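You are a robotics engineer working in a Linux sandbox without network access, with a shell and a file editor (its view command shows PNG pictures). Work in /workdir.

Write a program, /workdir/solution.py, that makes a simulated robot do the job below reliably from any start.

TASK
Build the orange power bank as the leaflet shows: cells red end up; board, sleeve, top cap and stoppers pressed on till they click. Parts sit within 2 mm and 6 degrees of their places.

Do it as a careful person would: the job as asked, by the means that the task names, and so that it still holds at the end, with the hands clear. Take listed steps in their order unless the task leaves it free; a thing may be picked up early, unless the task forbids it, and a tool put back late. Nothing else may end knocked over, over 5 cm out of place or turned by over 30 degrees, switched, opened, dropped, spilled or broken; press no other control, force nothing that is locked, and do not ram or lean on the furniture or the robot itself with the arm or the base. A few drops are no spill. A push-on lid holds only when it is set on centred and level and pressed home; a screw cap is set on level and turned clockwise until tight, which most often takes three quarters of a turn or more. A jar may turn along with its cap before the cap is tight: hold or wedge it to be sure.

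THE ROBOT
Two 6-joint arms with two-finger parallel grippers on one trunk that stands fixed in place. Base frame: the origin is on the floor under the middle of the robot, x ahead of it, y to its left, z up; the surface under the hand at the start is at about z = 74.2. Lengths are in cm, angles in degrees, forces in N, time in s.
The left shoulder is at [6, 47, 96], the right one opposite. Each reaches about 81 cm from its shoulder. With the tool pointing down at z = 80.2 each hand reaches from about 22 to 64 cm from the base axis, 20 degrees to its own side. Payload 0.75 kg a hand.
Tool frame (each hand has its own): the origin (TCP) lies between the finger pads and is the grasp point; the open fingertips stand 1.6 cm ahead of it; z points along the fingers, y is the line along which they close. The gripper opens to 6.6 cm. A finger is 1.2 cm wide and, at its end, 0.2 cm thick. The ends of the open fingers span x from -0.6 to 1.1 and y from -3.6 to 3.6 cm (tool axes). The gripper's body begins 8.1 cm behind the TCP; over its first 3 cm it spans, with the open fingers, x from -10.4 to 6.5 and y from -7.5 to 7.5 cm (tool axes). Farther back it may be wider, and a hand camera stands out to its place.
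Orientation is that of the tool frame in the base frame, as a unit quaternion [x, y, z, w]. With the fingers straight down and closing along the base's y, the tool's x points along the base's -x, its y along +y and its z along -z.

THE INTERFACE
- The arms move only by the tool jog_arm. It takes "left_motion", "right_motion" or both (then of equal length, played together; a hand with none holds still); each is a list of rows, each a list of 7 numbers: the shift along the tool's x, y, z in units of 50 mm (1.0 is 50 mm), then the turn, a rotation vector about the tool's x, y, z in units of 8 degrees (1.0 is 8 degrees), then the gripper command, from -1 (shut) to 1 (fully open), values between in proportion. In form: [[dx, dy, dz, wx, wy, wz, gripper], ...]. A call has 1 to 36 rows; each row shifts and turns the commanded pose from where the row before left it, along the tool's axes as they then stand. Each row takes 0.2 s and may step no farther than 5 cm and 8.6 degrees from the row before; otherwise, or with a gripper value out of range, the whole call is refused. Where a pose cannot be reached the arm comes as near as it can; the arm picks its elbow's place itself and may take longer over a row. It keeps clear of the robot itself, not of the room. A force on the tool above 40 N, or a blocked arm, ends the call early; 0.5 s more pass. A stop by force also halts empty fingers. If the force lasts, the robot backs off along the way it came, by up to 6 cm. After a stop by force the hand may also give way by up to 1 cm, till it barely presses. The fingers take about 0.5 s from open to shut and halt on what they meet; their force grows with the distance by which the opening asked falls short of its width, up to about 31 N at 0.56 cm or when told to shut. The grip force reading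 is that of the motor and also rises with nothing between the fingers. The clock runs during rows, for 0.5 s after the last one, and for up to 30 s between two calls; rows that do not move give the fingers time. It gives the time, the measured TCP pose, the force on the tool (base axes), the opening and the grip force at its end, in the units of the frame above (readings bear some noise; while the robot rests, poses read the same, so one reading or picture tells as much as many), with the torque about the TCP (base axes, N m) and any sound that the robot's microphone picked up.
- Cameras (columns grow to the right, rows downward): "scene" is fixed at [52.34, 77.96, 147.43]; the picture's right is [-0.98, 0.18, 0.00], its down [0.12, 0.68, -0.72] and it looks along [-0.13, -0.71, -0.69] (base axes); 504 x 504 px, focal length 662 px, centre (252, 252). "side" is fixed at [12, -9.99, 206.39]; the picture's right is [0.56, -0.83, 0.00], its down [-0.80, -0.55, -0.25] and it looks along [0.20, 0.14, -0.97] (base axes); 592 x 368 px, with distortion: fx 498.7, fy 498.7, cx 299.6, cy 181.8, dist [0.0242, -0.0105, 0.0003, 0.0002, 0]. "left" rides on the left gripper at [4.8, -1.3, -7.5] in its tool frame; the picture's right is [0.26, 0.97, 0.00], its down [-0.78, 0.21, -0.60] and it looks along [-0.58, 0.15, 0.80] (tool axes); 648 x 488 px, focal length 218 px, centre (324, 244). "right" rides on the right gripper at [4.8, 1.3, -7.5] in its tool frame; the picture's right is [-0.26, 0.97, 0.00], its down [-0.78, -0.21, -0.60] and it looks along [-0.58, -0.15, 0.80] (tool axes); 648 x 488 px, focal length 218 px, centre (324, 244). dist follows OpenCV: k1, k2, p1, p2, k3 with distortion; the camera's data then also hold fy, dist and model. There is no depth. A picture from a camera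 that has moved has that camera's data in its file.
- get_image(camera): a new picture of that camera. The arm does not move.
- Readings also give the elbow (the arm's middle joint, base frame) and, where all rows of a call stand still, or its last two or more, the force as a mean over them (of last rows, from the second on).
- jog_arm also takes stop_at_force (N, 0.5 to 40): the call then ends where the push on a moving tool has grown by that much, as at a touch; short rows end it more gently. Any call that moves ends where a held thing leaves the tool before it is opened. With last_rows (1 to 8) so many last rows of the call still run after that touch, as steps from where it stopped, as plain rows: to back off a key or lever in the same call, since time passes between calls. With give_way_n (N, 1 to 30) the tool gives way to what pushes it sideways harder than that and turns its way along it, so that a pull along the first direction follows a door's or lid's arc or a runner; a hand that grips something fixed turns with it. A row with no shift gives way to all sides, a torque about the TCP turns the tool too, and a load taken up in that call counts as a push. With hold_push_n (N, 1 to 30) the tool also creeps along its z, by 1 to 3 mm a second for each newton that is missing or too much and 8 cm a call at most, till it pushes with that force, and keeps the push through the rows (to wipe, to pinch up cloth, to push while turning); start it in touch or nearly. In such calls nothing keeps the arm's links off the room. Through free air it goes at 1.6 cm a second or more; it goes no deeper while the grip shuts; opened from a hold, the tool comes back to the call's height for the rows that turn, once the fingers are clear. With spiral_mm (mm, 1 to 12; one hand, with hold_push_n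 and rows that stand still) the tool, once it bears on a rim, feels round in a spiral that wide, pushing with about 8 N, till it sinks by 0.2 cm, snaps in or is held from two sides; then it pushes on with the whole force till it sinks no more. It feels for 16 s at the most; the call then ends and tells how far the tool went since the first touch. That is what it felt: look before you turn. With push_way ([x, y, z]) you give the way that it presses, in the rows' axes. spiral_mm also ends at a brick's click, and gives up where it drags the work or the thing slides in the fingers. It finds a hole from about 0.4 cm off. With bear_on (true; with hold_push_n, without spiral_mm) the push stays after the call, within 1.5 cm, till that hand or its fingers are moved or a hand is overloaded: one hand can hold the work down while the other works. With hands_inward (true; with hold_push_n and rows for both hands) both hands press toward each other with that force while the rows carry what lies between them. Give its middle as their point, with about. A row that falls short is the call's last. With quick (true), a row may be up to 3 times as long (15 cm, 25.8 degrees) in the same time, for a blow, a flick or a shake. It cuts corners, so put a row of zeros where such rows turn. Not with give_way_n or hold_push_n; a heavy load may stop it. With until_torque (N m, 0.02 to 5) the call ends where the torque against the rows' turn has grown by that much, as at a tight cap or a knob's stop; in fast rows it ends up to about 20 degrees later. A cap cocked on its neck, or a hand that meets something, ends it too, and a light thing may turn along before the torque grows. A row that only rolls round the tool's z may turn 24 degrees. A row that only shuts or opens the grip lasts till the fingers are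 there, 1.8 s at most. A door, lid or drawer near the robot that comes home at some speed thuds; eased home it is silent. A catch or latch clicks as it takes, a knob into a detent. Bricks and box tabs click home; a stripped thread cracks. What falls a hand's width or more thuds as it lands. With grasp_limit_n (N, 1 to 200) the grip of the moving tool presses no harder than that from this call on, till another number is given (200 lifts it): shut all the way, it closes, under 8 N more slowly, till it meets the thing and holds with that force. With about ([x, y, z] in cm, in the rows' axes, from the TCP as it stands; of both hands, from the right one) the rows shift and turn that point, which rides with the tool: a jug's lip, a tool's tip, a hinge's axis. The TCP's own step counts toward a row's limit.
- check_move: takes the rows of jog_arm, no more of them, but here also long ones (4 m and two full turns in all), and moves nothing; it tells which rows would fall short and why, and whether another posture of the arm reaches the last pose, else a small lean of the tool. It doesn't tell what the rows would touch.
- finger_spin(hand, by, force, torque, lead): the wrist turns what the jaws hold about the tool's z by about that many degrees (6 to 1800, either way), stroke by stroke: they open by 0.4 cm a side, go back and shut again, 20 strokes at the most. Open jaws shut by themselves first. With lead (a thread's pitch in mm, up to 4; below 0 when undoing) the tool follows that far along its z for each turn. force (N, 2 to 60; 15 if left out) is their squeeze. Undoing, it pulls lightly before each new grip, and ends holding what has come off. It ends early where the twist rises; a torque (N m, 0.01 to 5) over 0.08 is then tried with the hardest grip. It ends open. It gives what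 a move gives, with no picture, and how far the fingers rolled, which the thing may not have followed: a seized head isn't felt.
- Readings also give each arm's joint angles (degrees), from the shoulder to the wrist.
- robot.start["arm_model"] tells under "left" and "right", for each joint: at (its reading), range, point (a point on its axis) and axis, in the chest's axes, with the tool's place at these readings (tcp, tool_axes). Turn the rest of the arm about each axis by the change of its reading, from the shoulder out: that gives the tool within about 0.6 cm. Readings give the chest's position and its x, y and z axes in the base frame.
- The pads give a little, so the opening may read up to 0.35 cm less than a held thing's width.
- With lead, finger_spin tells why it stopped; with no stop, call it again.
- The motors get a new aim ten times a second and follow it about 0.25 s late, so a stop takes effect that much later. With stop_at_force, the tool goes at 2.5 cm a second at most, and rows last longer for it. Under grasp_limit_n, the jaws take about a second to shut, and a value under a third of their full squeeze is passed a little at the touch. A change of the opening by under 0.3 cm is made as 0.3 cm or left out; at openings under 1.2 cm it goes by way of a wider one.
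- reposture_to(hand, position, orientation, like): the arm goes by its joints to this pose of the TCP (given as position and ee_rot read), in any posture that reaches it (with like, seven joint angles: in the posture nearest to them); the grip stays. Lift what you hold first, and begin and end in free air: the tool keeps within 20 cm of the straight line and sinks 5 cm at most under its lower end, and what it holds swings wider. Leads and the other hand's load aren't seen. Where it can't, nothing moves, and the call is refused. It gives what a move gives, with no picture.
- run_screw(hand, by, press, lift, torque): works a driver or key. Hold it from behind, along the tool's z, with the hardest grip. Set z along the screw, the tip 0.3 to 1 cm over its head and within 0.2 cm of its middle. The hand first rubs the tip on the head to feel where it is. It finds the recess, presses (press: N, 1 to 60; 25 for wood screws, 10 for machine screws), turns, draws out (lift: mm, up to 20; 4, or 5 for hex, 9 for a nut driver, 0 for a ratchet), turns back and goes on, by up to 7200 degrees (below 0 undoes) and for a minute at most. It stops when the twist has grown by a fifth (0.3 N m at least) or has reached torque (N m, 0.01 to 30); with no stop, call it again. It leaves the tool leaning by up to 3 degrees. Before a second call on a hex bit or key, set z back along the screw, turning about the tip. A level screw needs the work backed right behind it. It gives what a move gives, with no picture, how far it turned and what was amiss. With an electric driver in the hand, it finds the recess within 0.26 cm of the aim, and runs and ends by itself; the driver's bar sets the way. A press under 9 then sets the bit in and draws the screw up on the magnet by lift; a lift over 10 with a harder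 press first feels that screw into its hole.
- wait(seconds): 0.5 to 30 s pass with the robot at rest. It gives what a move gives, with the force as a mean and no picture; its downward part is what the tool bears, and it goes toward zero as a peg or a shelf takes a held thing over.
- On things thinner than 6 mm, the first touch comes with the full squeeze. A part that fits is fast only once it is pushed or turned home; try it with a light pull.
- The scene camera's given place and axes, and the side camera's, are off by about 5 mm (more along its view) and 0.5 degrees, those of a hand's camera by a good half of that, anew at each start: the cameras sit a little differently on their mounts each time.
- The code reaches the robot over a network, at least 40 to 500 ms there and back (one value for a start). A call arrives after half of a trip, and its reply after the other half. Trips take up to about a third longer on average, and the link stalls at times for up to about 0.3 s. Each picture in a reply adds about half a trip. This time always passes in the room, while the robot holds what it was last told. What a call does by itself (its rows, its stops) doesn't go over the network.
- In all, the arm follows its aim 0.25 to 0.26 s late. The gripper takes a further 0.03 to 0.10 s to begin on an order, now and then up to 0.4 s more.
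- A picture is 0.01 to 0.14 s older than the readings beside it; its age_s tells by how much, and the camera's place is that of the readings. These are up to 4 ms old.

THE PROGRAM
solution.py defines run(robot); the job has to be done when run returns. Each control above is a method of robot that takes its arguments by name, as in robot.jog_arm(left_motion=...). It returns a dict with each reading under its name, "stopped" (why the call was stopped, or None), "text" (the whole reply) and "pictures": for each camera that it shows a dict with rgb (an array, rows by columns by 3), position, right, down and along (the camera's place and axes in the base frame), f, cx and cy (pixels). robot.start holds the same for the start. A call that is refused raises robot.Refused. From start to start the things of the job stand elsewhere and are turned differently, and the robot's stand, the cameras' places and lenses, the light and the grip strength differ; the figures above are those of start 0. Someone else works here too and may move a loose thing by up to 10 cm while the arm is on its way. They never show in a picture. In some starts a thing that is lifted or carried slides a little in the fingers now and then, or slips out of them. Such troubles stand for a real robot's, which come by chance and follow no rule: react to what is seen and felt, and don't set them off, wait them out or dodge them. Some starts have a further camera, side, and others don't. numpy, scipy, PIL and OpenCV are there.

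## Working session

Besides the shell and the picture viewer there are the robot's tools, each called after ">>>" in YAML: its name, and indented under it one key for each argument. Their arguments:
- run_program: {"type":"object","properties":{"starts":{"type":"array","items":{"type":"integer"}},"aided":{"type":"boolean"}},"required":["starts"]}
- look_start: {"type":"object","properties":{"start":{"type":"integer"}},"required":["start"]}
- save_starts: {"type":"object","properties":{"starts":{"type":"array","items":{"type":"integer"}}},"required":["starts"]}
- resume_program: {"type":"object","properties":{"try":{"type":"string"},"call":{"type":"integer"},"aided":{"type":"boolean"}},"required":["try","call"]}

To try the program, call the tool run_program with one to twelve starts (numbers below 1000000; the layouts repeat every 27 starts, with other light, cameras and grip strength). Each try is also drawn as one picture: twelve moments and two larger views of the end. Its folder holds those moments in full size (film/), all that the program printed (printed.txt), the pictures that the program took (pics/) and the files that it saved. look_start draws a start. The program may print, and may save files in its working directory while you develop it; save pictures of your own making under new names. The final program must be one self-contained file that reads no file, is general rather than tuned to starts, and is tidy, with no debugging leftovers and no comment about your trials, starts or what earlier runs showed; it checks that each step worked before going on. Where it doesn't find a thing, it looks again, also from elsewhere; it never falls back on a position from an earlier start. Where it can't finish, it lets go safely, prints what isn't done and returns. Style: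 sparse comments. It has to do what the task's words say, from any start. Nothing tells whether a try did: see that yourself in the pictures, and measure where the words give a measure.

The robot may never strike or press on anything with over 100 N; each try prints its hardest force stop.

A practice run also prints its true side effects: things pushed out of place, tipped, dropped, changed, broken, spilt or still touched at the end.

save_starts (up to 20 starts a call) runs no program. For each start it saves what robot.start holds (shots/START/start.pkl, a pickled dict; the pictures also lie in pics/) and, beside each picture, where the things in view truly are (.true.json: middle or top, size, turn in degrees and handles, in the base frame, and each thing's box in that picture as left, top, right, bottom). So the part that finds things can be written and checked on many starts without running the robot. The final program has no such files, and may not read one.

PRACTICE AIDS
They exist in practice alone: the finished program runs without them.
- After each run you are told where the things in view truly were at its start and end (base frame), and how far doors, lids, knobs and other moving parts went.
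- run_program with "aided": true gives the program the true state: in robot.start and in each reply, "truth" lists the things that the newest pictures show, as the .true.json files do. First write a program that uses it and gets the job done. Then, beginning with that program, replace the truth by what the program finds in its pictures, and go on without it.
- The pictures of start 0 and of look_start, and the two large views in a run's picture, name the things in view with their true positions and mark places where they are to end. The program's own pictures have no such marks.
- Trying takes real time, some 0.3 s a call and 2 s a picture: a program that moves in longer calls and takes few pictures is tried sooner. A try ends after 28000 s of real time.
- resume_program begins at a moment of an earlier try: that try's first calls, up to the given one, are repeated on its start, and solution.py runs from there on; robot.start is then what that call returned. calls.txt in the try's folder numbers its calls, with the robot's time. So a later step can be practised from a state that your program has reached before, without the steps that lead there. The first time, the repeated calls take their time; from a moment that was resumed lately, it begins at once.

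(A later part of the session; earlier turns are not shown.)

```bash
cd /workdir && cat src/h_hand.py src/i_table.py
```

```text
from g_plan import *  #DEV


# ---------------------------------------------------------------- handling

# Postures that show the whole mat, and that bend every joint enough to calibrate the arm.
SURVEY = np.array([
    [25, 14, 107, 18, 73, 4], [26, -2, 135, 32, 57, -7], [-4, -1, 133, 24, 48, -42], [37, 33, 78, -21, 84, -62],
    [34, 22, 100, -28, 77, -86], [27, 21, 102, -33, 47, -143], [53, 38, 68, -25, 64, -99], [49, 55, 40, -32, 85, -53],
    [56, 48, 53, 19, 89, 16], [45, 52, 46, 25, 76, 91], [43, 38, 69, -1, 41, 133], [47, 31, 82, 19, 45, 118],
    [27, 14, 112, 29, 41, 75], [3, 2, 119, 9, 38, 134]]) * DEG


class Hand(Arm):
    """An arm that looks, and that keeps itself and what it holds clear of the things on the table."""

    def __init__(self, robot, side, table):
        super().__init__(robot, side)
        self.table = table
        self.held = self.hold = self.grasp = self.view = None

    def look(self):
        self.view = View(self, self.robot.get_image(camera=self.side)["pictures"][self.side])
        if self.held:
            self.held.pose = self.pose @ self.hold
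        log_view(self, self.view)  #DBG
        return self.view

    def clouds(self):
        clouds = hand_clouds(max(self.grip, self.opening))
        if self.held:
            clouds.append((apply(self.hold, self.held.shape.surface), 0.0))
        return clouds

    def travel(self, goal, margin=1.2):
        """Goes to a pose; on long ways with more room, and with an empty hand above the cells' height."""
        ways = [(MAT_Z, margin)]
        if norm(gap(self.pose, goal)[:2]) > 7:
            ways.insert(0, (MAT_Z, 1.9) if self.held else (MAT_Z + 6.5, 1.2))
        for floor, room in ways:
            path = route(self, goal, self.clouds(), self.table.solids(self.held), floor, 2.5 if self.held else 4, room)
            if path is not None:
                if not self.follow(path, rest=1):
                    raise Failed("the arm was stopped on its way")
                return
        raise NoWay("there is no clear way")

    def park(self):
        self.travel(shift(22, 35 * np.sign(self.shoulder[1]), 110) @ DOWN)

    def survey(self, lift):
        """Pictures of the whole table, with the shoulder lifted by that angle."""
        postures = SURVEY - lift * np.eye(6)[1]
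        self.grip = WIDE
        self.travel(self.true_pose(postures[0]))
        views = [self.look()]
        for q in postures[1:]:
            if not self.follow(self.sweep(self.q, q, 4), rest=1):
                raise Failed("the arm was stopped on its way")
            views.append(self.look())
        return views

    def look_round(self, place, distance, count):
        views = []
        for pose in viewpoints(self, place, distance, count, self.clouds(), self.table.solids(self.held)):
            with contextlib.suppress(NoWay):
                self.travel(pose)
            views.append(self.look())
            if self.held:
                self.view.free = self.view.without(self.held.solids)
        return views

    def close_in(self, goal, point, way, tolerance=0.1):
        """Covers the last centimetre to a pose along a way, correcting as it goes."""
        place, bias = apply(goal, point)[0], self.bias
        if not self.line(self.poised(goal, point, -way)):
            raise Failed("the hand met something")
        self.nudge(point, place - 0.5 * way)
        for _ in range(3):
            miss = self.nudge(point, place)
            if norm(miss) < tolerance:
                break
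        if miss @ way < -0.3:
            self.bias = bias
        return miss

    def sink(self, depth):
        """Goes straight down, that far or till it is held up."""
        goal = raised(self.pose, -depth)
        for _ in range(3):
            before = pos(self.pose)[2]
            if self.line(goal, 0.45, learn=0, stop_at_force=14) or before - pos(self.pose)[2] < 0.3:
                break
            if pos(self.pose)[2] < pos(goal)[2] + 0.3 or self.held and not self.pinching():
                break

    def see(self, part):
        """Corrects a loose part's pose by a close picture."""
        view, others = self.look(), self.table.solids(part)
        upright_cell = part.shape is CELL and part.pose[2, 2] > 0.7
        spread = [0.6, 0.6, 0.04, 0.01, 0.01, 0.01 if upright_cell else 0.2]
        result = fit(part.shape, part.pose, [view], spread, others, 0.5)
        if result.support < 0.62:
            guesses = variants(part.shape, part.pose, [0] if upright_cell else span(20, 5))
            shifts = grid(span(1.4, 0.1), span(1.4, 0.1), [0])
            result = max(result, locate(part.shape, guesses, shifts, 0.1, [view], spread, others), key=merit)
        show(view, part.shape, result, others, "see", part.pose)  #DBG
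        if result.support < 0.45 or result.count < 20:
            raise Failed(f"the {part.shape.name} is not where it was")
        part.pose = result.pose

    def pinching(self):
        """Whether the fingers stand as far apart as the grasp is wide."""
        return self.opening > 0.05 and -0.45 < self.opening - self.grasp.width < 0.25 + 4 * abs(self.grasp.skew)

    def see_held(self):
        """Finds how the part sits in the fingers. Tells whether it was seen there."""
        view, part = self.look(), self.held
        if not self.pinching():
            return False
        others, axes = self.table.solids(part), view.tool[:3, :3]
        spread = [0.25, 0.06, 0.15, 0.02, 0.1, 0.02]
        result = fit(part.shape, part.pose, [view], spread, others, 0.15, axes)
        if result.support < 0.68:
            pivot = apply(view.tool, TIP - [0, 0, 0.5])[0]
            guesses = [nudged(part.pose, pivot, np.r_[0, 0, 0, axes[:, 1] * lean * DEG]) for lean in span(28, 4)]
            shifts = grid(span(0.6, 0.1), span(0.1, 0.1), span(1.0, 0.1)) @ axes.T
            slipped = locate(part.shape, guesses, shifts, 0.1, [view], spread, others, axes)
            slide = gap(part.middle, slipped.pose @ shift(*part.shape.middle))
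            if merit(slipped) > merit(result) + 1 + 4 * norm(slide[:3]) + 10 * norm(slide[3:]):
                result = slipped
        show(view, part.shape, result, others, "held", part.pose)  #DBG
        if result.support < 0.45:
            return False
        part.pose, self.hold = result.pose, inv(view.tool) @ result.pose
        return True

    def pick(self, part, grasp):
        self.grip = grasp.opening
        for _ in range(2):
            before = part.pose
            self.travel(part.pose @ grasp.pose @ shift(z=-BACK_OFF))
            self.see(part)
            if norm(gap(before @ grasp.pose, part.pose @ grasp.pose)[:3]) < 0.5:
                break
        goal = part.pose @ grasp.pose
        miss = self.close_in(goal, TIP, goal[:3, 2])
        seen, self.grasp = untwist(inv(self.pose) @ goal), grasp
        if norm(miss) < 0.45:
            self.set_grip(0)
        note("  grip", miss, seen[3:] / DEG, self.opening, self.grip_force, "bias", self.bias / DEG)  #DBG
        if not self.pinching():
            self.set_grip(grasp.opening)
            self.line(self.pose @ shift(z=-BACK_OFF))
            raise Failed(f"the fingers missed the {part.shape.name}")
        # The fingers centre the part and, unless it sticks askew, turn it square.
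        if self.opening < grasp.width + 0.02:
            grasp.pose, grasp.skew = grasp.square, 0
        self.held, self.hold = part, twist(seen * [1, 0, 1, 0, 1, 0]) @ inv(grasp.pose)
        if not self.line(raised(self.pose, 2.5)) or not (self.pinching() if grasp.skew else self.see_held()):
            raise Failed(f"the {part.shape.name} did not come up with the hand")

    def release(self, gape):
        """Opens the fingers a little and backs away."""
        part, self.held = self.held, None
        part.pose = self.pose @ self.hold
        self.set_grip(max(self.opening, self.grasp.width) + gape)
        self.line(self.pose @ shift(z=-2.0))
        self.grip = WIDE if self.grasp.width > 0.5 else self.grip
        self.line(self.pose @ shift(z=1.5 - BACK_OFF))

    def put_down(self, goal):
        part = self.held
        self.travel(raised(goal, 2.0) @ inv(self.hold))
        if not self.grasp.skew:
            self.see_held()
        point = pos(self.hold @ shift(*part.shape.middle))
        self.close_in(raised(goal, 0.25) @ inv(self.hold), point, -UP, 0.25)
        self.nudge(point, self.place_of(point) - (pos(self.pose @ self.hold)[2] - pos(goal)[2] + 0.1) * UP, learn=0)
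        self.release(1.8)
        part.pose, part.moves = resting(part.shape, part.pose, MAT_Z), part.moves + 1
        self.see(part)
from h_hand import *  #DEV


# ---------------------------------------------------------------- finding things

CORNER, SCALE, SIZE = np.array([14.0, -22.0]), 0.15, (400, 560)
MAT_SIZE = np.array([35.0, 50.0])


def ramp(value, low, high):
    return np.clip((value - low) / (high - low), 0, 1)


def tint(view, grey, colour):
    """How much each pixel has of a colour, the mat's grey being known."""
    r, g, b = np.moveaxis(cv2.GaussianBlur(view.rgb.astype(np.float32), (0, 0), 0.7) / grey, -1, 0)
    light = (r + g + b) / 3
    r, g, b = (channel / (light + 0.1) for channel in (r, g, b))
    return {"green": lambda: ramp(g - np.maximum(r, b), 0.04, 0.14),
            "orange": lambda: ramp(r - b, 0.4, 0.65) * ramp(g - b, 0.1, 0.2),
            "blue": lambda: ramp(b - g, 0.08, 0.2) * ramp(g - r, 0.55, 0.35),
            "pink": lambda: ramp(r - g, 0.1, 0.2) * ramp(g - b, 0.22, 0.14),
            "dark": lambda: ramp(light, 0.85, 0.5) * ramp(np.abs(r - b), 0.35, 0.2)}[colour]()


def corneredness(view, solids):
    free = cv2.erode(view.without(solids), np.ones((3, 3)))[..., None]
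    x, y = (slope * free for slope in view.slope(0.7))
    size = norm(x) + norm(y) + 0.06
    xx, xy, yy = (cv2.GaussianBlur(np.sum(a * b, -1) / size ** 2, (0, 0), 3.5) for a, b in ((x, x), (x, y), (y, y)))
    return np.sqrt(np.maximum(xx + yy - np.hypot(xx - yy, 2 * xy), 0))


def chart(views, images, z, solids=()):
    """The mean of the images on a level plane, leaving out what the solids hide."""
    total = weights = 0
    xs, ys = (CORNER[k] + SCALE * np.arange(SIZE[k], dtype=np.float32) for k in (0, 1))
    for view, image in zip(views, images):
        flat, seen, _ = view.laid_on(shift(*CORNER, z), SCALE, SIZE, image, view.without(solids))
        x, y, height = pos(view.pose) - z * UP
        weight = seen * height ** 2 / (height ** 2 + (xs - x) ** 2 + (ys[:, None] - y) ** 2) ** 2 * 400
        weight = weight.reshape(weight.shape + (1,) * (flat.ndim - 2))
        total, weights = total + weight * flat, weights + weight
    return (total / (weights + 0.02)).astype(np.float32)


def peaks(score, count, apart):
    """Places and pixels of the chart's highest peaks."""
    size = int(apart / SCALE) * 2 + 1
    rows, columns = np.nonzero((score == cv2.dilate(score, np.ones((size, size)))) & (score > 0))
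    order = np.argsort(-score[rows, columns])[:count]
    return [(CORNER + SCALE * np.array([j, i]), (i, j)) for i, j in zip(rows[order], columns[order])]


def edge_field(image, faint):
    """The way in which the edges run, as the cosine and sine of twice their angle; short where they are faint."""
    x, y = (cv2.Sobel(image, -1, k, 1 - k).reshape(image.shape) for k in (1, 0))
    return np.sum([x * x - y * y, 2 * x * y], -1) / (np.sum(x * x + y * y, -1) + faint ** 2)


def footprints(layer, length, width, count):
    """Where a rectangle stands out in a chart, of a tint by its area, of colours by its outline: score, place, yaw."""
    side = span(np.hypot(length, width) / 2 + 1.5, SCALE)
    points = np.stack(np.broadcast_arrays(side, side[:, None], 0), -1)
    yaws = np.arange(0, 180, 6) * DEG if abs(length - width) > 0.1 else np.zeros(1)
    block = prism(length, width, -9, 9, 0.3 if len(yaws) > 1 else length / 2)
    distances = np.float32([block.moved(turn(2, yaw)).distance(points) for yaw in yaws])
    if layer.ndim == 2:
        areas = [(np.float32(d < 0), np.clip(0.75 - np.abs(d - 0.75), 0, 0.4)) for d in distances]
        scores = [cv2.filter2D(layer, -1, inside / inside.sum() - 0.7 * around / around.sum()) for inside, around in areas]
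    else:
        lines = edge_field(layer, 80)
        rims = [edge_field(np.tanh(d / 0.15)[..., None], 2) for d in distances]
        scores = [sum(cv2.filter2D(line, -1, kernel) for line, kernel in zip(lines, rim)) / np.hypot(*rim).sum()
                  for rim in rims]
    best, which = np.max(scores, 0), np.argmax(scores, 0)
    return [(best[at], place, yaws[which[at]]) for place, at in peaks(best, count, min(length, width) * 0.8)]


def nearest_views(views, place, count=5):
    seen = [view for view in views if view.shows(view.project(place[None]))[0]]
    return sorted(seen, key=lambda view: norm(pos(view.pose) - place))[:count]


def find_leaflet(views, mat):
    """The leaflet leans back beyond the mat; its print is sharp on the plane where it stands."""
    greys = [view.rgb.mean(2, dtype=np.float32) for view in views]
    prints = [np.tanh((cv2.GaussianBlur(g, (0, 0), 1.5) - cv2.GaussianBlur(g, (0, 0), 5)) / 10) for g in greys]

    def sharpness(foot):
        plane = foot @ shift(y=-18) @ turn(1, np.pi / 2) @ turn(2, np.pi / 2)
        flats = np.array([flat * seen for flat, seen, _ in
                          (view.laid_on(plane, 0.4, (90, 45), image) for view, image in zip(views, prints))])
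        return np.sum(flats.sum(0) ** 2 - (flats ** 2).sum(0))

    beyond, yaw = grid(np.arange(1, 15, 0.7), span(9, 3) * DEG).T
    feet = placed(mat[0] + MAT_SIZE[0] / 2 + beyond, mat[1], MAT_Z, yaw) @ turn(1, LEAFLET_LEAN)
    return prism(4, MAT_SIZE[1] + 4, 0, 28, at=(2, 0)).moved(max(feet, key=sharpness))


LEAFLET_LEAN = 20 * DEG
UPRIGHT, ON_FACE, ON_END, ON_HEAD = np.eye(4), turn(0, np.pi / 2), turn(1, np.pi / 2), turn(0, np.pi)
# How many there are of a shape, how they may lie, and at what share of their height they show best.
Kind = collections.namedtuple("Kind", "count lies plainest")
KIT = {SLEEVE: Kind(1, [ON_FACE, UPRIGHT, ON_END], 1.0), CELL: Kind(6, [UPRIGHT, ON_FACE], 0.55),
       CARRIER: Kind(1, [UPRIGHT], 1.0), CAP: Kind(1, [UPRIGHT], 1.0), FRAME: Kind(1, [UPRIGHT], 0.7),
       BOARD: Kind(1, [UPRIGHT], 0.3), STOPPER: Kind(2, [UPRIGHT, ON_END, ON_HEAD], 0.6)}
ROBOT = [prism(30, 140, 60, 88)] + [prism(16, 16, 70, 104, 8, at=(6, y)) for y in (47, -47)]


def stopper_poses(place):
    return [lying(STOPPER, lie, place, yaw * DEG) for lie in KIT[STOPPER].lies
            for yaw in range(0, 360 if lie is ON_END else 180, 12)]


def top_end_up(pose, views):
    """The lying sleeve's pose with the right end as its top: the lettering is nearer to that end."""
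    spots = grid(span(2.4, 0.1), [2.6 * np.sign(pose[2, 1])], 4.35 + span(2.2, 0.1))
    side = 0
    for view in views:
        pixels = view.project(apply(pose, spots))
        if view.shows(pixels).mean() > 0.9:
            colour = lookup(view.rgb, pixels).astype(float)
            pale = colour[:, 2] / (colour[:, 0] + 1)
            side += ramp(pale - np.median(pale), 0.08, 0.25) * view.shows(pixels) @ (spots[:, 2] - 4.35)
    return pose if side >= 0 else pose @ shift(z=8.7) @ turn(1, np.pi)


class Table:
    """What is known of the parts and of the things round them."""

    def __init__(self):
        self.parts, self.foams, self.room = [], [], list(ROBOT)
        self.grey = self.mat = self.stack = None
        self.levelled = False
        self.ruled_out = []

    def solids(self, *but):
        return solids_of(self.parts, *but) + self.foams + self.room

    def of(self, shape):
        return [part for part in self.parts if part.shape is shape]

    def loose(self, shape):
        return [part for part in self.of(shape) if part.seat is None]

    def built(self):
        return [part for part in self.parts if part.seat is not None]

    def move_stack(self, pose):
        self.stack = placed(*pos(pose)[:2], MAT_Z, yaw_of(pose))
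        for part in self.built():
            part.pose = self.stack @ part.seat

    def find_room(self, views):
        """Finds the mat, the leaflet, and the place of the other job beside them."""
        colours = chart(views, [view.rgb.astype(np.float32) for view in views], MAT_Z)
        middle = colours[150:380, 110:240].reshape(-1, 3)
        self.grey = np.median(middle[np.ptp(middle, axis=1) < 0.2 * middle.mean(1)], 0)
        r, g, b = np.moveaxis(colours / self.grey, -1, 0)
        matlike = (np.abs(r - b) < 0.04) & (np.abs(r - g) < 0.04) & (np.abs(g - 1) < 0.3)
        self.mat = peaks(cv2.blur(matlike.astype(np.float32), tuple((MAT_SIZE / SCALE).astype(int))), 1, 5)[0][0]
        far, right = self.mat + MAT_SIZE * [0.5, -0.5]
        other_leaflet = prism(4, 45, 0, 28, at=(2, -25.5)).moved(shift(far + 1, right, MAT_Z) @ turn(1, LEAFLET_LEAN))
        other_job = prism(MAT_SIZE[0], 40, MAT_Z, MAT_Z + 2.2, at=(self.mat[0], right - 22.5))
        self.room = ROBOT + [find_leaflet(views, self.mat), other_leaflet, other_job]

    def find_foams(self, views):
        images = [tint(view, self.grey, "pink") for view in views]
        self.foams = []
        for height, least in ((1.85, 40), (0.8, 2)):
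            pink = chart(views, images, MAT_Z + height, solids_of(self.parts) + self.foams) > 0.5
            pink = cv2.morphologyEx(pink.astype(np.uint8), cv2.MORPH_OPEN, np.ones((5, 5)))
            for contour in cv2.findContours(pink, cv2.RETR_EXTERNAL, cv2.CHAIN_APPROX_SIMPLE)[0]:
                middle, size, yaw = cv2.minAreaRect(contour)
                place, size = CORNER + SCALE * np.array(middle), SCALE * (np.array(size) + 1)
                if size.prod() > least and (np.abs(place - self.mat) < MAT_SIZE / 2).all():
                    self.foams.append(prism(*size, 0, height).moved(placed(*place, MAT_Z, yaw * DEG)))

    def free_spots(self, part, shoulders):
        """Places on the mat to put a part, within easy reach of these shoulders, and what speaks against each."""
        places = self.mat + grid(span(15, 1.5), span(22.5, 1.5))
        points = np.c_[places, np.full(len(places), MAT_Z + 0.5)]
        room = np.min([solid.distance(points) for solid in self.solids(part)]
                      + [*(MAT_SIZE / 2 + 1.5 - np.abs(places - self.mat)).T], 0)
        room -= norm(part.shape.size if part.shape is SLEEVE or part.pose[2, 2] < 0.7 else part.shape.size[:2]) / 2
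        costs = np.where(room > 1, 4 / np.abs(room), np.inf) + norm(places - pos(part.pose)[:2]) / 30
        for shoulder in shoulders:
            costs += np.maximum(np.abs(norm(places - shoulder[:2]) - 41) - 7, 0) / (1 if part.shape is CARRIER else 3)
        if self.built():
            costs += np.maximum(15 - norm(places - pos(self.stack)[:2]), 0) / 2
        chosen = []
        for k in np.argsort(costs):
            if len(chosen) < 6 and np.isfinite(costs[k]) and all(norm(places[k] - places[j]) > 4 for j in chosen):
                chosen.append(k)
        return places[chosen], costs[chosen]

    def in_bounds(self, place):
        near_mat = (np.abs(place - self.mat) < MAT_SIZE / 2 + [9, 11]).all()
        return near_mat and min(solid.distance(np.r_[place, MAT_Z + 0.5]) for solid in self.room[:-1]) > 1

    def stopper_hints(self, views, count):
        solids = solids_of(self.parts) + self.foams
        layer = chart(views, [corneredness(view, solids) for view in views], MAT_Z + 0.7, solids)
        places = [place for place, _ in peaks(cv2.GaussianBlur(layer, (0, 0), 2), 120, 1.5)
                  if self.in_bounds(place) and all(norm(place - other) > 1.5 for other in self.ruled_out)]
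        places.sort(key=lambda place: place[1] < self.mat[1] - MAT_SIZE[1] / 2 - 1)
        return [stopper_poses(place) for place in places[:count]]

    def hints(self, shape, views, count, lies, floor=MAT_Z):
        """Places where a part of this shape may be, the likeliest first, each with poses to try there."""
        if shape is STOPPER:
            return self.stopper_hints(views, count)
        images = [tint(view, self.grey, shape.colour) if shape.colour else np.float32(view.rgb) for view in views]
        found = []
        for lie in lies:
            size = np.abs(lie[:3, :3]) @ shape.size
            layer = chart(views, images, floor + KIT[shape].plainest * size[2], solids_of(self.parts))
            for score, place, yaw in footprints(layer, *size[:2], count + 8):
                pose = lying(shape, lie, place, yaw, floor)
                if shape is CELL:
                    poses = [pose, pose @ shift(z=6.5) @ turn(1, np.pi)]
                else:
                    poses = variants(shape, pose, (-4, 0, 4), (0, -9, 9, -18, 18) if shape is BOARD else (0,))
                if score > 0.15 and self.in_bounds(place):
                    found.append((score, poses))
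        return [poses for _, poses in sorted(found, key=lambda entry: -entry[0])[:count]]

    def examine(self, shape, poses, views, within=0.75):
        """The best match for a part near one of the poses."""
        heights = (-0.1, 0.15, 0.45, 0.8) if self.levelled else span(1.2, 0.3)
        near = nearest_views(views, apply(poses[0], shape.middle)[0])
        shifts = grid(span(within, 0.15), span(within, 0.15), (-0.2, 0) if shape is STOPPER else heights)
        tilt = 0.1 if shape in (BOARD, STOPPER) else 0.04
        result = locate(shape, poses, shifts, 0.15, near, [0.3, 0.3, 0.15, tilt, tilt, 0.1], self.solids(),
                        tries=6 if shape is STOPPER else 3)
        note("     hint", shape.name, apply(result.pose, shape.middle)[0], result.pose[2, :3], "%.2f %d" % result[1:3])  #DBG
        if shape is SLEEVE and abs(result.pose[2, 1]) > 0.7:
            return result._replace(pose=top_end_up(result.pose, near))
        return result if result.count > 40 else result._replace(support=0)

    def find(self, shape, views):
        """Adds the missing parts of this shape, as far as the pictures show them."""
        kind, results = KIT[shape], []
        wanted = kind.count - len(self.of(shape))
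        for poses in self.hints(shape, views, wanted + 6, kind.lies) if wanted else []:
            results.append(self.examine(shape, poses, views))
            if sum(result.support > (0.72 if shape is STOPPER else 0.6) for result in results) >= wanted:
                break
        for result in sorted(results, key=lambda result: -result.support):
            part = Part(shape, result.pose)
            apart = all(solid.distance(pos(part.middle)) > 0.1 for solid in solids_of(self.parts))
            if apart and result.support > 0.45 and len(self.of(shape)) < kind.count:
                self.parts.append(part)

    def is_gone(self, shape, pose, views, *parts):
        near = nearest_views(views, apply(pose, shape.middle)[0])
        result = fit(shape, pose, near, [0.3, 0.3, 0.05, 0.01, 0.01, 0.05], self.solids(*parts), 0.3)
        note("     there?", shape.name, pos(pose), "%.2f %d" % result[1:3])  #DBG
        return result.count > 40 and result.support < 0.42

    def find_stack(self, views):
        built = self.built()
        top = max((part for part in built if part.shape in (CARRIER, FRAME, SLEEVE, CAP)), key=lambda p: p.seat[2, 3])
        self.parts = [part for part in self.parts if part not in built]
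        results = [self.examine(merged(built), [pose @ turn(2, a) @ inv(top.seat) for pose in poses for a in (0, np.pi)], views)
                   for poses in self.hints(top.shape, views, 4, [UPRIGHT], MAT_Z + top.seat[2, 3])]
        self.parts += built
        best = max(results, key=merit, default=None)
        if best and best.support > 0.45:
            self.move_stack(best.pose)

    def update(self, views, held=None):
        """Drops the parts that are no longer where they were, and looks for all that is missing."""
        built = self.built()
        self.parts = [part for part in self.parts if part is held or part in built
                      or not self.is_gone(part.shape, part.pose, views, part)]
        if built and self.is_gone(merged(built), self.stack, views, *built):
            self.find_stack(views)
        for shape in KIT:
            if shape is STOPPER and len(views) == len(SURVEY):
                self.find_foams(views)
            self.find(shape, views)

    def inspect(self, stopper, views):
        """Judges a stopper anew by close pictures: so small a thing is easily mistaken from afar."""
        place = pos(stopper.middle)[:2]
        self.parts.remove(stopper)
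        result = self.examine(STOPPER, stopper_poses(place), views, 1.5)
        for view in views: show(view, STOPPER, result, self.solids(), "inspect%d" % id(view), stopper.pose)  #DBG
        if result.support > 0.55:
            stopper.pose, stopper.checked = result.pose, True
            self.parts.append(stopper)
        else:
            self.ruled_out.append(place)
```

```bash
cd /workdir && cat src/j_task.py; cat build.py; cat lg; cat dev/ed.py; cat dev/vw.py
```

```text
from i_table import *  #DEV


# ---------------------------------------------------------------- the job

# Per step: the part, its seat on the carrier, how far above the seat it first has to fit,
# how far above it clears the stack, and whether it clicks.
Step = collections.namedtuple("Step", "name shape seat entry above clicks")
STEPS = ([Step("carrier", CARRIER, np.eye(4), 0, 0, False)]
         + [Step(f"cell {k + 1}", CELL, shift(*HOLES[hole], 0.48), 1.92, 1.92, False)
            for k, hole in enumerate((1, 0, 2, 4, 3, 5))]
         + [Step("contact frame", FRAME, shift(z=6.5), 0.5, 0.5, False),
            Step("board", BOARD, shift(z=7.5), 0.25, 0.25, True),
            Step("sleeve", SLEEVE, shift(z=0.5), 6.85, 8.7, True),
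            Step("top cap", CAP, shift(z=8.7), 0.45, 0.45, True)]
         + [Step(f"stopper {k + 1}", STOPPER, shift(*port, 9.2), 0.5, 0.5, True) for k, port in enumerate(PORTS)])
# What each part is lined up with.
GUIDES = {CELL: (CARRIER, CELL), FRAME: (CARRIER, CELL), BOARD: (FRAME,), SLEEVE: (FRAME, BOARD),
          CAP: (SLEEVE,), STOPPER: (CAP, SLEEVE)}
# How the fingertips push on each part: their opening, the height of the face, and their yaws.
PUSHES = {CELL: (0, 6.5, range(0, 360, 45)), FRAME: (2.2, 0.8, (0, 180)), BOARD: (2.2, 0.16, (0, 180)),
          SLEEVE: (5.9, 8.7, (35, 145, 215, 325)), CAP: (3.0, 1.0, (0, 180)), STOPPER: (0, 1.2, (90, 270))}


def seats_of(step):
    """The seat, turned in all the ways in which the part looks the same."""
    return step.seat @ turn(2, np.arange(0, 360, 15 if step.shape is CELL else 180) * DEG)


class Builder:
    def __init__(self, robot):
        self.table = Table()
        self.left, self.right = (Hand(robot, side, self.table) for side in ("left", "right"))
        self.hand = self.right
        self.first_views = []
        self.right_ready = False

    def use(self, hand):
        if hand is not self.hand:
            self.hand.park()
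            self.hand = hand
        return hand

    def prepare(self):
        """Calibrates the left arm and finds the parts."""
        table, hand = self.table, self.use(self.left)
        for lift in (0, 4, 8):
            views = hand.survey(lift * DEG)
            self.first_views += views
            try:
                calibrate(hand, self.first_views)
            except Failed:
                continue
            table.parts = []
            table.find_room(views)
            for shape in (SLEEVE, CELL, CARRIER, CAP):
                table.find(shape, views)
            if len(table.parts) >= 5:
                recalibrate(hand, self.first_views, table.parts)
                table.levelled = True
                return table.update(views)
        raise Failed("the parts were not found")

    def fetch(self, shape):
        """The loose parts of this shape. Where there are none, it looks for them again."""
        table = self.table
        for lift in (6, 9, 12, None):
            for _ in range(3 * (shape is STOPPER)):
                if table.loose(shape) and not any(part.checked for part in table.loose(shape)):
                    part = table.loose(shape)[0]
                    table.inspect(part, self.use(self.left).look_round(pos(part.middle), 4.0, 4))
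            parts = [part for part in table.loose(shape) if part.checked or shape is not STOPPER]
            if parts:
                return parts
            if lift:
                table.update(self.use(self.left).survey(lift * DEG))
        raise Failed(f"no {shape.name} is to be found")

    def plan_install(self, step, part, pose):
        return plan_move(self.left, Part(part.shape, pose), self.table.stack @ seats_of(step), self.table.solids(part),
                         True, {CELL: (0, 0.6, 1.25), STOPPER: (0, 0.15)}.get(step.shape, (0,)))

    def spots_for(self, hand, part):
        """Poses in which the hand may put the part down for the left one, and their costs."""
        places, costs = self.table.free_spots(part, [self.left.shoulder] + [hand.shoulder] * (hand is self.right))
        if not len(places):
            raise Failed("there is no room on the mat")
        index, yaw = grid(range(len(places)), range(0, 360, 15)).T
        lies = [lie @ turn(2, a) for lie in KIT[part.shape].lies for a in (0, np.pi)[:1 + (abs(lie[2, 2]) < 0.5)]]
        goals = [lying(part.shape, lie, places[index].T, yaw * DEG) for lie in lies]
        costs = [costs[index] + prospects(self.left, part.shape, poses, self.table.solids(part)) for poses in goals]
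        return np.concatenate(goals), np.concatenate(costs)

    def plan_restage(self, part):
        """The best way to bring a part into easy reach, or to stand it up: the hand, and its plan."""
        best = self.left, Plan(np.inf, None, None)
        for hand, extra in ((self.left, 0), (self.right, 4)):
            if best[1].cost > extra + 4:
                goals, costs = self.spots_for(hand, part)
                plan = plan_move(hand, part, goals, self.table.solids(part), False, goal_costs=costs + extra)
                if plan.cost < best[1].cost:
                    best = hand, plan._replace(goal=goals[plan.goal])
        return best

    def restage(self, part, hand, plan):
        note("== restage", part.shape.name, hand.side, "%.1f" % plan.cost, pos(part.pose), "->", pos(plan.goal), plan.goal[2, :3], "lean %.0f skew %.0f" % (np.arccos(-(part.pose @ plan.grasp.pose)[2, 2]) / DEG, plan.grasp.skew / DEG))  #DBG
        self.use(hand)
        if hand is self.right and not self.right_ready:
            calibrate(hand, hand.survey(6 * DEG), self.first_views)
            note("   right", hand.cal_info[:2], hand.errors / ERROR_SPREAD)  #DBG
            self.right_ready = True
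        else:
            hand.pick(part, plan.grasp)
            self.put_away(hand)

    def guides(self, step):
        return [part for part in self.table.built() if part.shape in GUIDES[step.shape]]

    def see_stack(self, parts, view):
        """Follows the stack where it has slid to, by some of its parts. Tells whether it was seen."""
        shape, pose, others = merged(parts), self.table.stack, self.table.solids(*parts)
        spread = [0.5, 0.5, 0.015, 0.001, 0.001, 0.1]
        result = fit(shape, pose, [view], spread, others, 0.45)
        if result.support < 0.55:
            shifts = grid(span(0.9, 0.1), span(0.9, 0.1), [0])
            result = max(result, locate(shape, variants(shape, pose, span(9, 3)), shifts, 0.1, [view], spread, others),
                         key=merit)
        show(view, shape, result, others, "stack", pose)  #DBG
        if result.support < 0.42 or result.count < 25:
            return False
        self.table.move_stack(result.pose)
        return True

    def lookout(self, step, over):
        """A pose near the one over the seat from which the stack is seen past the held part."""
        hand, shape = self.left, merged(self.guides(step))
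        back = -unit(over[:3, 0] * [1, 1, 0])
        offsets = np.array([back * far + UP * high for far in (0, 2, 4, 6) for high in (0, 2.0)])
        poses = shift(*offsets.T) @ over
        costs = strain(hand, poses) / 20 + norm(offsets) / 25
        costs[clearance(poses, hand.clouds(), self.table.solids(hand.held), MAT_Z) < 0.7] += 10
        others = self.table.solids(hand.held, *self.guides(step))
        for k in np.flatnonzero(np.isfinite(costs)):
            held = [solid.moved(poses[k] @ hand.hold) for solid in hand.held.shape.solids]
            points = edges_in_sight(shape, self.table.stack, hand.view.moved_to(poses[k]), others + held)[0]
            costs[k] -= np.log(len(points) + 10)
        return poses[costs.argmin()]

    def enter(self, step, seat):
        """Lines the held part up over its seat and starts it in. Tells whether it sank."""
        hand = self.left
        hand.travel(self.lookout(step, raised(self.table.stack @ seat, step.above + 1.3) @ inv(hand.hold)))
        if not hand.see_held():
            raise Failed(f"the {step.shape.name} is not seen in the fingers")
        if not self.see_stack(self.guides(step), hand.view):
            raise Failed("the stack is not where it was")
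        goal, point = self.table.stack @ seat, pos(hand.hold)
        hand.travel(raised(goal, step.above + 1.5) @ inv(hand.hold), margin=0.5)
        for _ in range(3):
            miss = hand.close_in(raised(goal, step.entry + 0.2) @ inv(hand.hold), point, -UP, 0.09)
            if norm(miss[:2]) < 0.12:
                break
        note("  above", miss)  #DBG
        depth = min(step.entry + 0.1, 0.5)
        miss = hand.nudge(point, pos(raised(goal, step.entry - depth)), learn=0)
        note("  enter", miss, hand.force)  #DBG
        return miss[2] < 0.5 * depth or step.entry < 0.3

    def lower(self, step, seat):
        """Takes the part down to its seat, or as far as the fingers have room."""
        hand = self.left
        depths = np.arange(0.15, pos(hand.pose @ hand.hold)[2] - pos(self.table.stack @ seat)[2] + 0.15, 0.15)
        if step.shape is CELL and len(depths):
            room = clearance(raised(hand.pose, -depths), hand_clouds(hand.opening + 0.5), self.table.solids(hand.held))
            depths = depths[np.minimum.accumulate(room) > 0.08]
        if len(depths):
            hand.sink(depths[-1])
        note("  lower", pos(inv(self.table.stack @ seat) @ hand.pose @ hand.hold), hand.force)  #DBG

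    def offset(self, step, part):
        """The seat that is turned most like the part, and the part's shift and turn from it."""
        seats = seats_of(step)
        gaps = gap(self.table.stack @ seats, part.pose)
        k = norm(gaps[:, 3:]).argmin()
        return seats[k], gaps[k]

    def is_started(self, step, part):
        """Whether the part is in its seat, if not yet home."""
        off = self.offset(step, part)[1]
        return (norm(off[:2]) < 0.6 and -0.5 < off[2] < max(step.entry - 0.25, 0.36)
                and norm(off[3:5]) < 10 * DEG and abs(off[5]) < 10 * DEG)

    def install(self, step, part, plan):
        hand, seat = self.use(self.left), seats_of(step)[plan.goal]
        note("==", step.name, "%.1f" % plan.cost, pos(part.pose), "lean %.0f" % (np.arccos(-plan.grasp.pose[2, 2]) / DEG), plan.grasp.width, plan.grasp.cost)  #DBG
        hand.pick(part, plan.grasp)
        clicks, level = hand.clicks, MAT_Z + seat[2, 3]
        for _ in range(5):
            if self.enter(step, seat):
                self.lower(step, seat)
                hand.see_held()
                note("  seen", self.offset(step, part)[1] / np.r_[1, 1, 1, DEG, DEG, DEG])  #DBG
                if hand.clicks > clicks or self.is_started(step, part):
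                    break
            hand.line(raised(hand.pose, level + step.entry + 1 - pos(hand.pose @ hand.hold)[2]))
        else:
            raise Failed(f"the {step.shape.name} does not go in")
        if step.clicks:
            part.home = hand.press(pos(hand.hold), level - 0.3, 28, lambda: hand.clicks > clicks)
        else:
            part.home = pos(part.pose)[2] < level + 0.2
        hand.release(0.6 if step.shape is CELL else 1.2)
        self.see_placed(step, part)

    def see_placed(self, step, part):
        """Checks that the part is in its seat, once the fingers are off it."""
        view, others = self.left.look(), self.table.solids(part)
        socketed = step.shape in (CELL, STOPPER)
        if socketed:
            self.see_stack(self.guides(step), view)
        seat, off = self.offset(step, part)
        pose = self.table.stack @ seat
        heights = [0] if part.home else np.arange(0, max(off[2], 0) + 0.1, 0.1)
        result = locate(step.shape, [pose], grid(span(0.6, 0.1), span(0.6, 0.1), heights), 0.1, [view],
                        [0.3, 0.3, 0.02] + [0.04 if step.shape is CELL or not part.home else 0.002] * 2 + [0.1], others)
        show(view, part.shape, result, others, "placed", pose)  #DBG
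        seen = result.support > 0.45
        part.pose = result.pose if seen else pose
        if socketed and norm(gap(pose, part.pose)[:2]) < 0.45:
            part.pose = raised(pose, max(pos(part.pose)[2] - pos(pose)[2], 0))
        if not seen and not (part.home and step.clicks):
            part.home = False
            raise Failed(f"the {step.shape.name} is not seen in its seat")

    def push(self, step, part, force):
        """Pushes the part home with the fingertips, and feels how high it stands."""
        hand, (opening, face, yaws) = self.use(self.left), PUSHES[step.shape]
        poses = placed(*apply(part.pose, face * UP)[0], yaw_of(part.pose) + np.array(yaws) * DEG) @ DOWN @ shift(*-TIP)
        goal = poses[(strain(hand, poses) + norm(gap(hand.pose, poses)[:, 3:]) / 5).argmin()]
        level, clicks = MAT_Z + step.seat[2, 3] + face, hand.clicks
        hand.set_grip(opening)
        hand.travel(raised(goal, 2.2), margin=0.5)
        hand.close_in(raised(goal, 0.6), TIP, -UP)
        hand.sink(hand.place_of(TIP)[2] - level + 0.1)
        hand.press(TIP, level - 0.3, force, lambda: hand.clicks > clicks)
        height = hand.place_of(TIP)[2] - level
        note("  pushed %.2f" % height, hand.force, hand.clicks - clicks)  #DBG
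        part.home = hand.clicks > clicks or -0.3 < height < (0.1 if step.clicks and force > 30 else -1 if step.clicks else 0.3)
        hand.line(raised(hand.pose, 2))
        hand.grip = WIDE
        hand.line(raised(hand.pose, 1.5))
        self.see_placed(step, part)

    def finish(self, step, part):
        """Gets a part that is in its seat home."""
        for force in (28, 35) if step.clicks else (16, 28):
            if not part.home:
                self.push(step, part, force)
        if part.home:
            part.seat = self.offset(step, part)[0]
            self.table.move_stack(self.table.stack if step.shape in (CELL, STOPPER) else part.pose @ inv(part.seat))
        return part.home

    def set_carrier(self):
        """The carrier stays where it is unless the left hand cannot work there with ease."""
        carrier = self.fetch(CARRIER)[0]
        if not carrier.moves and not 28 < norm((pos(carrier.pose) - self.left.shoulder)[:2]) < 53:
            hand, plan = self.plan_restage(carrier)
            if plan.grasp is not None:
                self.restage(carrier, hand, plan)
                return False
        carrier.seat = np.eye(4)
        self.table.move_stack(carrier.pose)
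        return True

    def advance(self, step):
        """Takes the step one move further. Tells whether it is done."""
        if step.shape is CARRIER:
            return self.set_carrier()
        parts = self.fetch(step.shape)
        if any((part.home or self.is_started(step, part)) and self.finish(step, part) for part in parts):
            return True
        plans = [(self.plan_install(step, part, part.pose), part) for part in parts]
        for direct, part in sorted(plans, key=lambda entry: entry[0].cost):
            if direct.cost > 8:
                hand, plan = self.plan_restage(part)
                if plan.grasp is not None and (direct.grasp is None or
                                               plan.cost + self.plan_install(step, part, plan.goal).cost < direct.cost):
                    self.restage(part, hand, plan)
                    return False
            if direct.grasp is not None:
                self.install(step, part, direct)
                return False
        raise Failed(f"the {step.shape.name} cannot be reached")

    def recover(self, step):
        """Looks at what has happened round the hand, and puts down what it still holds."""
        hand, table = self.hand, self.table
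        place = np.r_[hand.place_of(TIP)[:2], MAT_Z + 1]
        if hand.held and not hand.see_held() and not hand.pinching():
            hand.held = None
        hand.line(raised(hand.pose, 2.5))
        if not hand.held:
            hand.set_grip(WIDE)
        for part in table.loose(STOPPER):
            part.checked = False
        table.update(hand.look_round(place, 13, 4), hand.held)
        if hand.held:
            self.put_away(hand)

    def put_away(self, hand):
        """Puts the held part down where it can best be taken up again, given how it sits in the fingers."""
        part = hand.held
        goals, costs = self.spots_for(hand, part)
        if hand.grasp.skew:
            costs[norm(goals[:, 2, :3] - part.pose[2, :3]) > 0.5] = np.inf
        k = best_goal(hand, goals @ inv(hand.hold), hand.opening, costs, self.table.solids(part))[1]
        if k is None:
            raise Failed(f"the {part.shape.name} cannot be put down")
        note("  put", pos(goals[k]), goals[k][2, :3])  #DBG
        hand.put_down(goals[k])

    def do(self, step):
        trouble, troubled = "it did not go home", False
        for _ in range(14):
            try:
                if troubled:
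                    self.recover(step)
                troubled = False
                if self.advance(step):
                    return
            except Failed as failure:
                trouble, troubled = failure, True
                note("!! ", step.name, failure); failing(self)  #DBG
        raise Failed(trouble)

    def clear_away(self):
        for action in ([self.put_away] if self.hand.held else []) + [Hand.park]:
            try:
                action(self.hand)
            except Failed as failure:
                print(f"While clearing the hand: {failure}.")


def run(robot):
    builder, done = Builder(robot), 0
    try:
        builder.prepare()
        for step in STEPS:
            builder.do(step)
            done += 1
            checkpoint(builder, done)  #DBG
        print("The power bank is built.")
    except Failed as failure:
        print(f"Stopped: {failure}. Not done: {', '.join(step.name for step in STEPS[done:])}.")
    builder.clear_away()
def checkpoint(builder, done): pass  #DBG
def failing(builder): pass  #DBG
import re,glob,sys
dbg='dbg' in sys.argv
out=[]
for f in sorted(glob.glob('src/[a-j]_*.py')):
    for l in open(f).read().splitlines():
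        if l.endswith('#DEV'): continue
        if l.endswith('#DBG') and not dbg: continue
        out.append(l)
s='\n'.join(out)+'\n'
s=re.sub(r'\n{4,}','\n\n\n',s)
if dbg:
    s="import sys; sys.path.insert(0,'/workdir/dev')\nfrom harness import *\n"+s+'''
_run=run
def run(robot):
    global PX
    PX=Proxy(robot); t0=time.process_time()
    try: _run(PX)
    except SystemExit as e: print(e)
    finally: print('END calls',PX.n,'t',PX.last.get('t'),'cpu %.0f'%(time.process_time()-t0))
FAILS=[0]
def failing(builder):
    FAILS[0]+=1; note('   at call',PX.n)
    if FAILS[0]>=%d or PX.n>%d: raise SystemExit('too many failures')
def checkpoint(builder, done): note('#### done',done,'call',PX.n,'t',PX.last.get('t'))
'''.replace('>=%d','>='+sys.argv[2]).replace('>%d','>'+sys.argv[3])
open('solution.py','w').write(s)
print(len(s.splitlines()),'lines')
#!/bin/bash
# lg run from [lines]
sed -n "/$2/,\$p" runs/$1/log.txt | grep -vE "there\?|^ \[|inspect1" | sed -E 's/ bias.*//; s/; the commanded pose.*//' | cut -c1-${W:-150} | head -${3:-40}
def sub(f,a,b,n=1):
    f='/workdir/src/'+f if not f.startswith('/') else f
    s=open(f).read(); assert a in s,(f,a); open(f,'w').write(s.replace(a,b) if n==0 else s.replace(a,b,n))
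def between(f,a,b,new):
    f='/workdir/src/'+f;s=open(f).read();i=s.index(a);j=s.index(b,i) if b else len(s);open(f,'w').write(s[:i]+new+s[j:])
# usage: vw.py run out cols scale items...   (item: N = raw view, Ntag = dbg picture)
import sys,glob,pickle,cv2,numpy as np
sys.path.insert(0,'/workdir')
from mont import mont
run=glob.glob('/workdir/runs/'+sys.argv[1]+'*')[0];ims=[]
for it in sys.argv[5:]:
    if it.isdigit():
        im=cv2.imdecode(pickle.load(open(f'{run}/view{int(it):03d}.pkl','rb'))['png'],1)[...,::-1].copy()
    else:
        n=''.join(c for c in it if c.isdigit());tag=it[len(n):]
        im=cv2.imread(sorted(glob.glob(f'{run}/dbg_{int(n):03d}_{tag}*'))[0])
    cv2.putText(im,it,(3,18),0,.7,(0,255,255),2);ims.append(im)
mont(ims,'/workdir/v/'+sys.argv[2]+'.png',int(sys.argv[3]),float(sys.argv[4]))
```

```bash
cd /workdir && ls runs | tail -12; for d in runs/027_*; do echo $d; grep -E "^(!!|####|==)" $d/log.txt | cut -c1-140 | tail -8; done; cat dev/harness.py; cat dev/vis.py
```

```text
024_start14
025_start1
025_start10
025_start14
025_start15
026_start1
027_start0
027_start10
027_start14
027_start15
027_start2
027_start7
runs/027_start0
== restage carrier left 13.2 [32.25 -4.76 74.2 ] -> [33.5 34.4 74.2] [0. 0. 1.] lean 6 skew 0
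!!  carrier the carrier is not where it was
#### done 1 call 42 t 104.8
== cell 1 1.8 [55.64 19.98 74.19] lean 12 1.8 0.0
#### done 2 call 74 t 159.0
== cell 2 4.9 [55.87 26.09 74.2 ] lean 18 1.8 0.0
!!  cell 2 the cell is not seen in the fingers
runs/027_start10
== cell 3 1.8 [50.7  15.61 75.18] lean 6 1.8 0.0
== cell 3 1.8 [50.96 15.39 75.28] lean 6 1.8 0.0
== cell 3 2.0 [51.98 14.46 75.28] lean 12 1.8 0.0
== cell 3 2.0 [52.21 14.3  74.98] lean 12 1.8 0.0
!!  cell 3 the cell does not go in
== cell 3 1.9 [40.12 17.01 74.21] lean 6 1.8 0.0
== cell 3 1.9 [51.76 14.62 75.28] lean 12 1.8 0.0
!!  cell 3 the fingers missed the cell
runs/027_start14
== cell 4 1.6 [30.87 32.51 74.2 ] lean 6 1.8 0.0
#### done 5 call 142 t 257.2
== cell 5 4.2 [30.16 37.59 74.2 ] lean 12 1.8 0.0
#### done 6 call 169 t 308.2
== cell 6 5.0 [55.79 12.35 74.19] lean 18 1.8 0.0
#### done 7 call 202 t 359.1
== contact frame 3.2 [52.62 19.37 74.18] lean 0 4.7 0.0
!!  contact frame the frame is not where it was
runs/027_start15
== cell 5 4.4 [51.91 34.33 74.2 ] lean 12 1.8 0.0
#### done 6 call 154 t 284.2
== cell 6 5.2 [40.88 -3.69 74.2 ] lean 18 1.8 0.0
!!  cell 6 the cell is not seen in the fingers
== cell 6 4.2 [43.29 17.64 74.19] lean 12 1.8 0.0
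#### done 7 call 223 t 402.3
== restage frame left 12.5 [19.85 -1.1  74.17] -> [38.9  19.25 74.2 ] [0. 0. 1.] lean 12 skew 0
!!  contact frame the way is out of reach
runs/027_start2
#### done 6 call 180 t 316.5
== restage cell left 13.8 [49.38 47.26 75.1 ] -> [43.4   7.25 74.2 ] [0. 0. 1.] lean 42 skew 0
== cell 6 4.5 [43.51  7.17 74.2 ] lean 6 1.8 0.0
!!  cell 6 the arm was stopped on its way
== cell 6 4.5 [46.78  9.76 74.11] lean 6 1.8 0.0
#### done 7 call 272 t 485.9
== contact frame 2.8 [33.28 27.04 74.2 ] lean 6 4.7 0.0
!!  contact frame the arm was stopped on its way
runs/027_start7
!!  top cap the cap does not go in
== top cap 5.5 [40.52 13.74 74.2 ] lean 0 5.2 0.0
#### done 11 call 389 t 694.4
== stopper 1 3.9 [46.88  6.05 74.2 ] lean 0 1.0 0.0
#### done 12 call 437 t 777.8
== restage stopper left 45.8 [58.75  5.99 74.43] -> [41.13 13.86 74.7 ] [-1.  0.  0.] lean 40 skew -10
== stopper 2 17.0 [41.07 14.05 74.7 ] lean 48 1.8 3.0
#### done 13 call 531 t 955.7
import os; os.environ['OPENBLAS_NUM_THREADS']='1'
import sys; sys.path[:0]=['/workdir/src','/workdir/dev','/workdir']
import pickle,time,numpy as np,cv2
cv2.setNumThreads(1)
np.set_printoptions(precision=2,suppress=True,linewidth=170)
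class Proxy:
    def __init__(s,robot,n=0): s.r=robot;s.n=n;s.start=robot.start;s.Refused=robot.Refused;s.truth=[];s.last=robot.start
    def __getattr__(s,name):
        if name.startswith('__') or name=='r': raise AttributeError(name)
        f=getattr(s.r,name)
        def g(**kw):
            s.n+=1;out=f(**kw);s.last=out if 't' in out else s.last
            if s.n>1100: raise SystemExit('too many calls')
            return out
        return g
    def __getstate__(s): return {'n':s.n}
import os; os.environ['OPENBLAS_NUM_THREADS']='1'
import sys; sys.path[:0]=['/workdir/src','/workdir/dev','/workdir']
from e_vision import *
from mont import *
import pickle,time
np.set_printoptions(precision=2,suppress=True,linewidth=170)
def oldviews(run,cal):
    import meas
    L,C=meas.views(run,cal);K=Kinematics(pickle.load(open(f'runs/{cal}/start.pkl','rb')),'left');K.set_errors(pickle.load(open(f'runs/{cal}/kba.pkl','rb'))[0][:18])
    V=[]
    for l,c in zip(L,C):
        K.q=K.readings_for(c@inv(K.mount));K.opening=l['read']['left_opening'];V.append(View(K,l['pic']))
    return V,L
def draw(view,items,others=(),size=600,centre=None,r=None,gam=.7,text=''):
    im=(255*(view.rgb[...,::-1]/255.)**gam).astype(np.uint8)
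    if r is None:
        sh,T=items[0];px=view.project(apply(T,sh.samples[:,0]));centre=(px.max(0)+px.min(0))/2;r=min(np.ptp(px,axis=0).max()*.62+4,330)
    s=size/(2*r);M=np.array([[s,0,size/2-centre[0]*s],[0,s,size/2-centre[1]*s]])
    o=cv2.warpAffine(im,M,(size,size),flags=cv2.INTER_CUBIC)
    for sh,T in items:
        P,A,cue,_=edges_in_sight(sh,T,view,others)
        if len(P)<1: continue
        P=apply(T,P);n,off,pl=measure_edges(view,P,A@T[:3,:3].T,cue,2)
        for p,e,w in zip(view.project(P),off,pl):
            c=M@[*p,1];cv2.circle(o,(int(c[0]*8),int(c[1]*8)),12,(0,255,0) if w>0 and abs(e)<.7 else (0,255,255) if w>0 else (0,0,255),-1,cv2.LINE_AA,3)
    cv2.putText(o,text,(3,16),0,.55,(255,0,255),2)
    return o
def tr_pose(t,shape):
    yaw=t['yaw']*DEG;R=turn(2,yaw)@turn(0,t['tilt']*DEG)
    return make_pose(t['centre'],R[:3,:3])@shift(*-shape.middle)
NAMES={'cell carrier':CARRIER,'lithium cell':CELL,'contact frame':FRAME,'charger board':BOARD,'case sleeve':SLEEVE,'top cap':CAP,'dust stopper':STOPPER}
```

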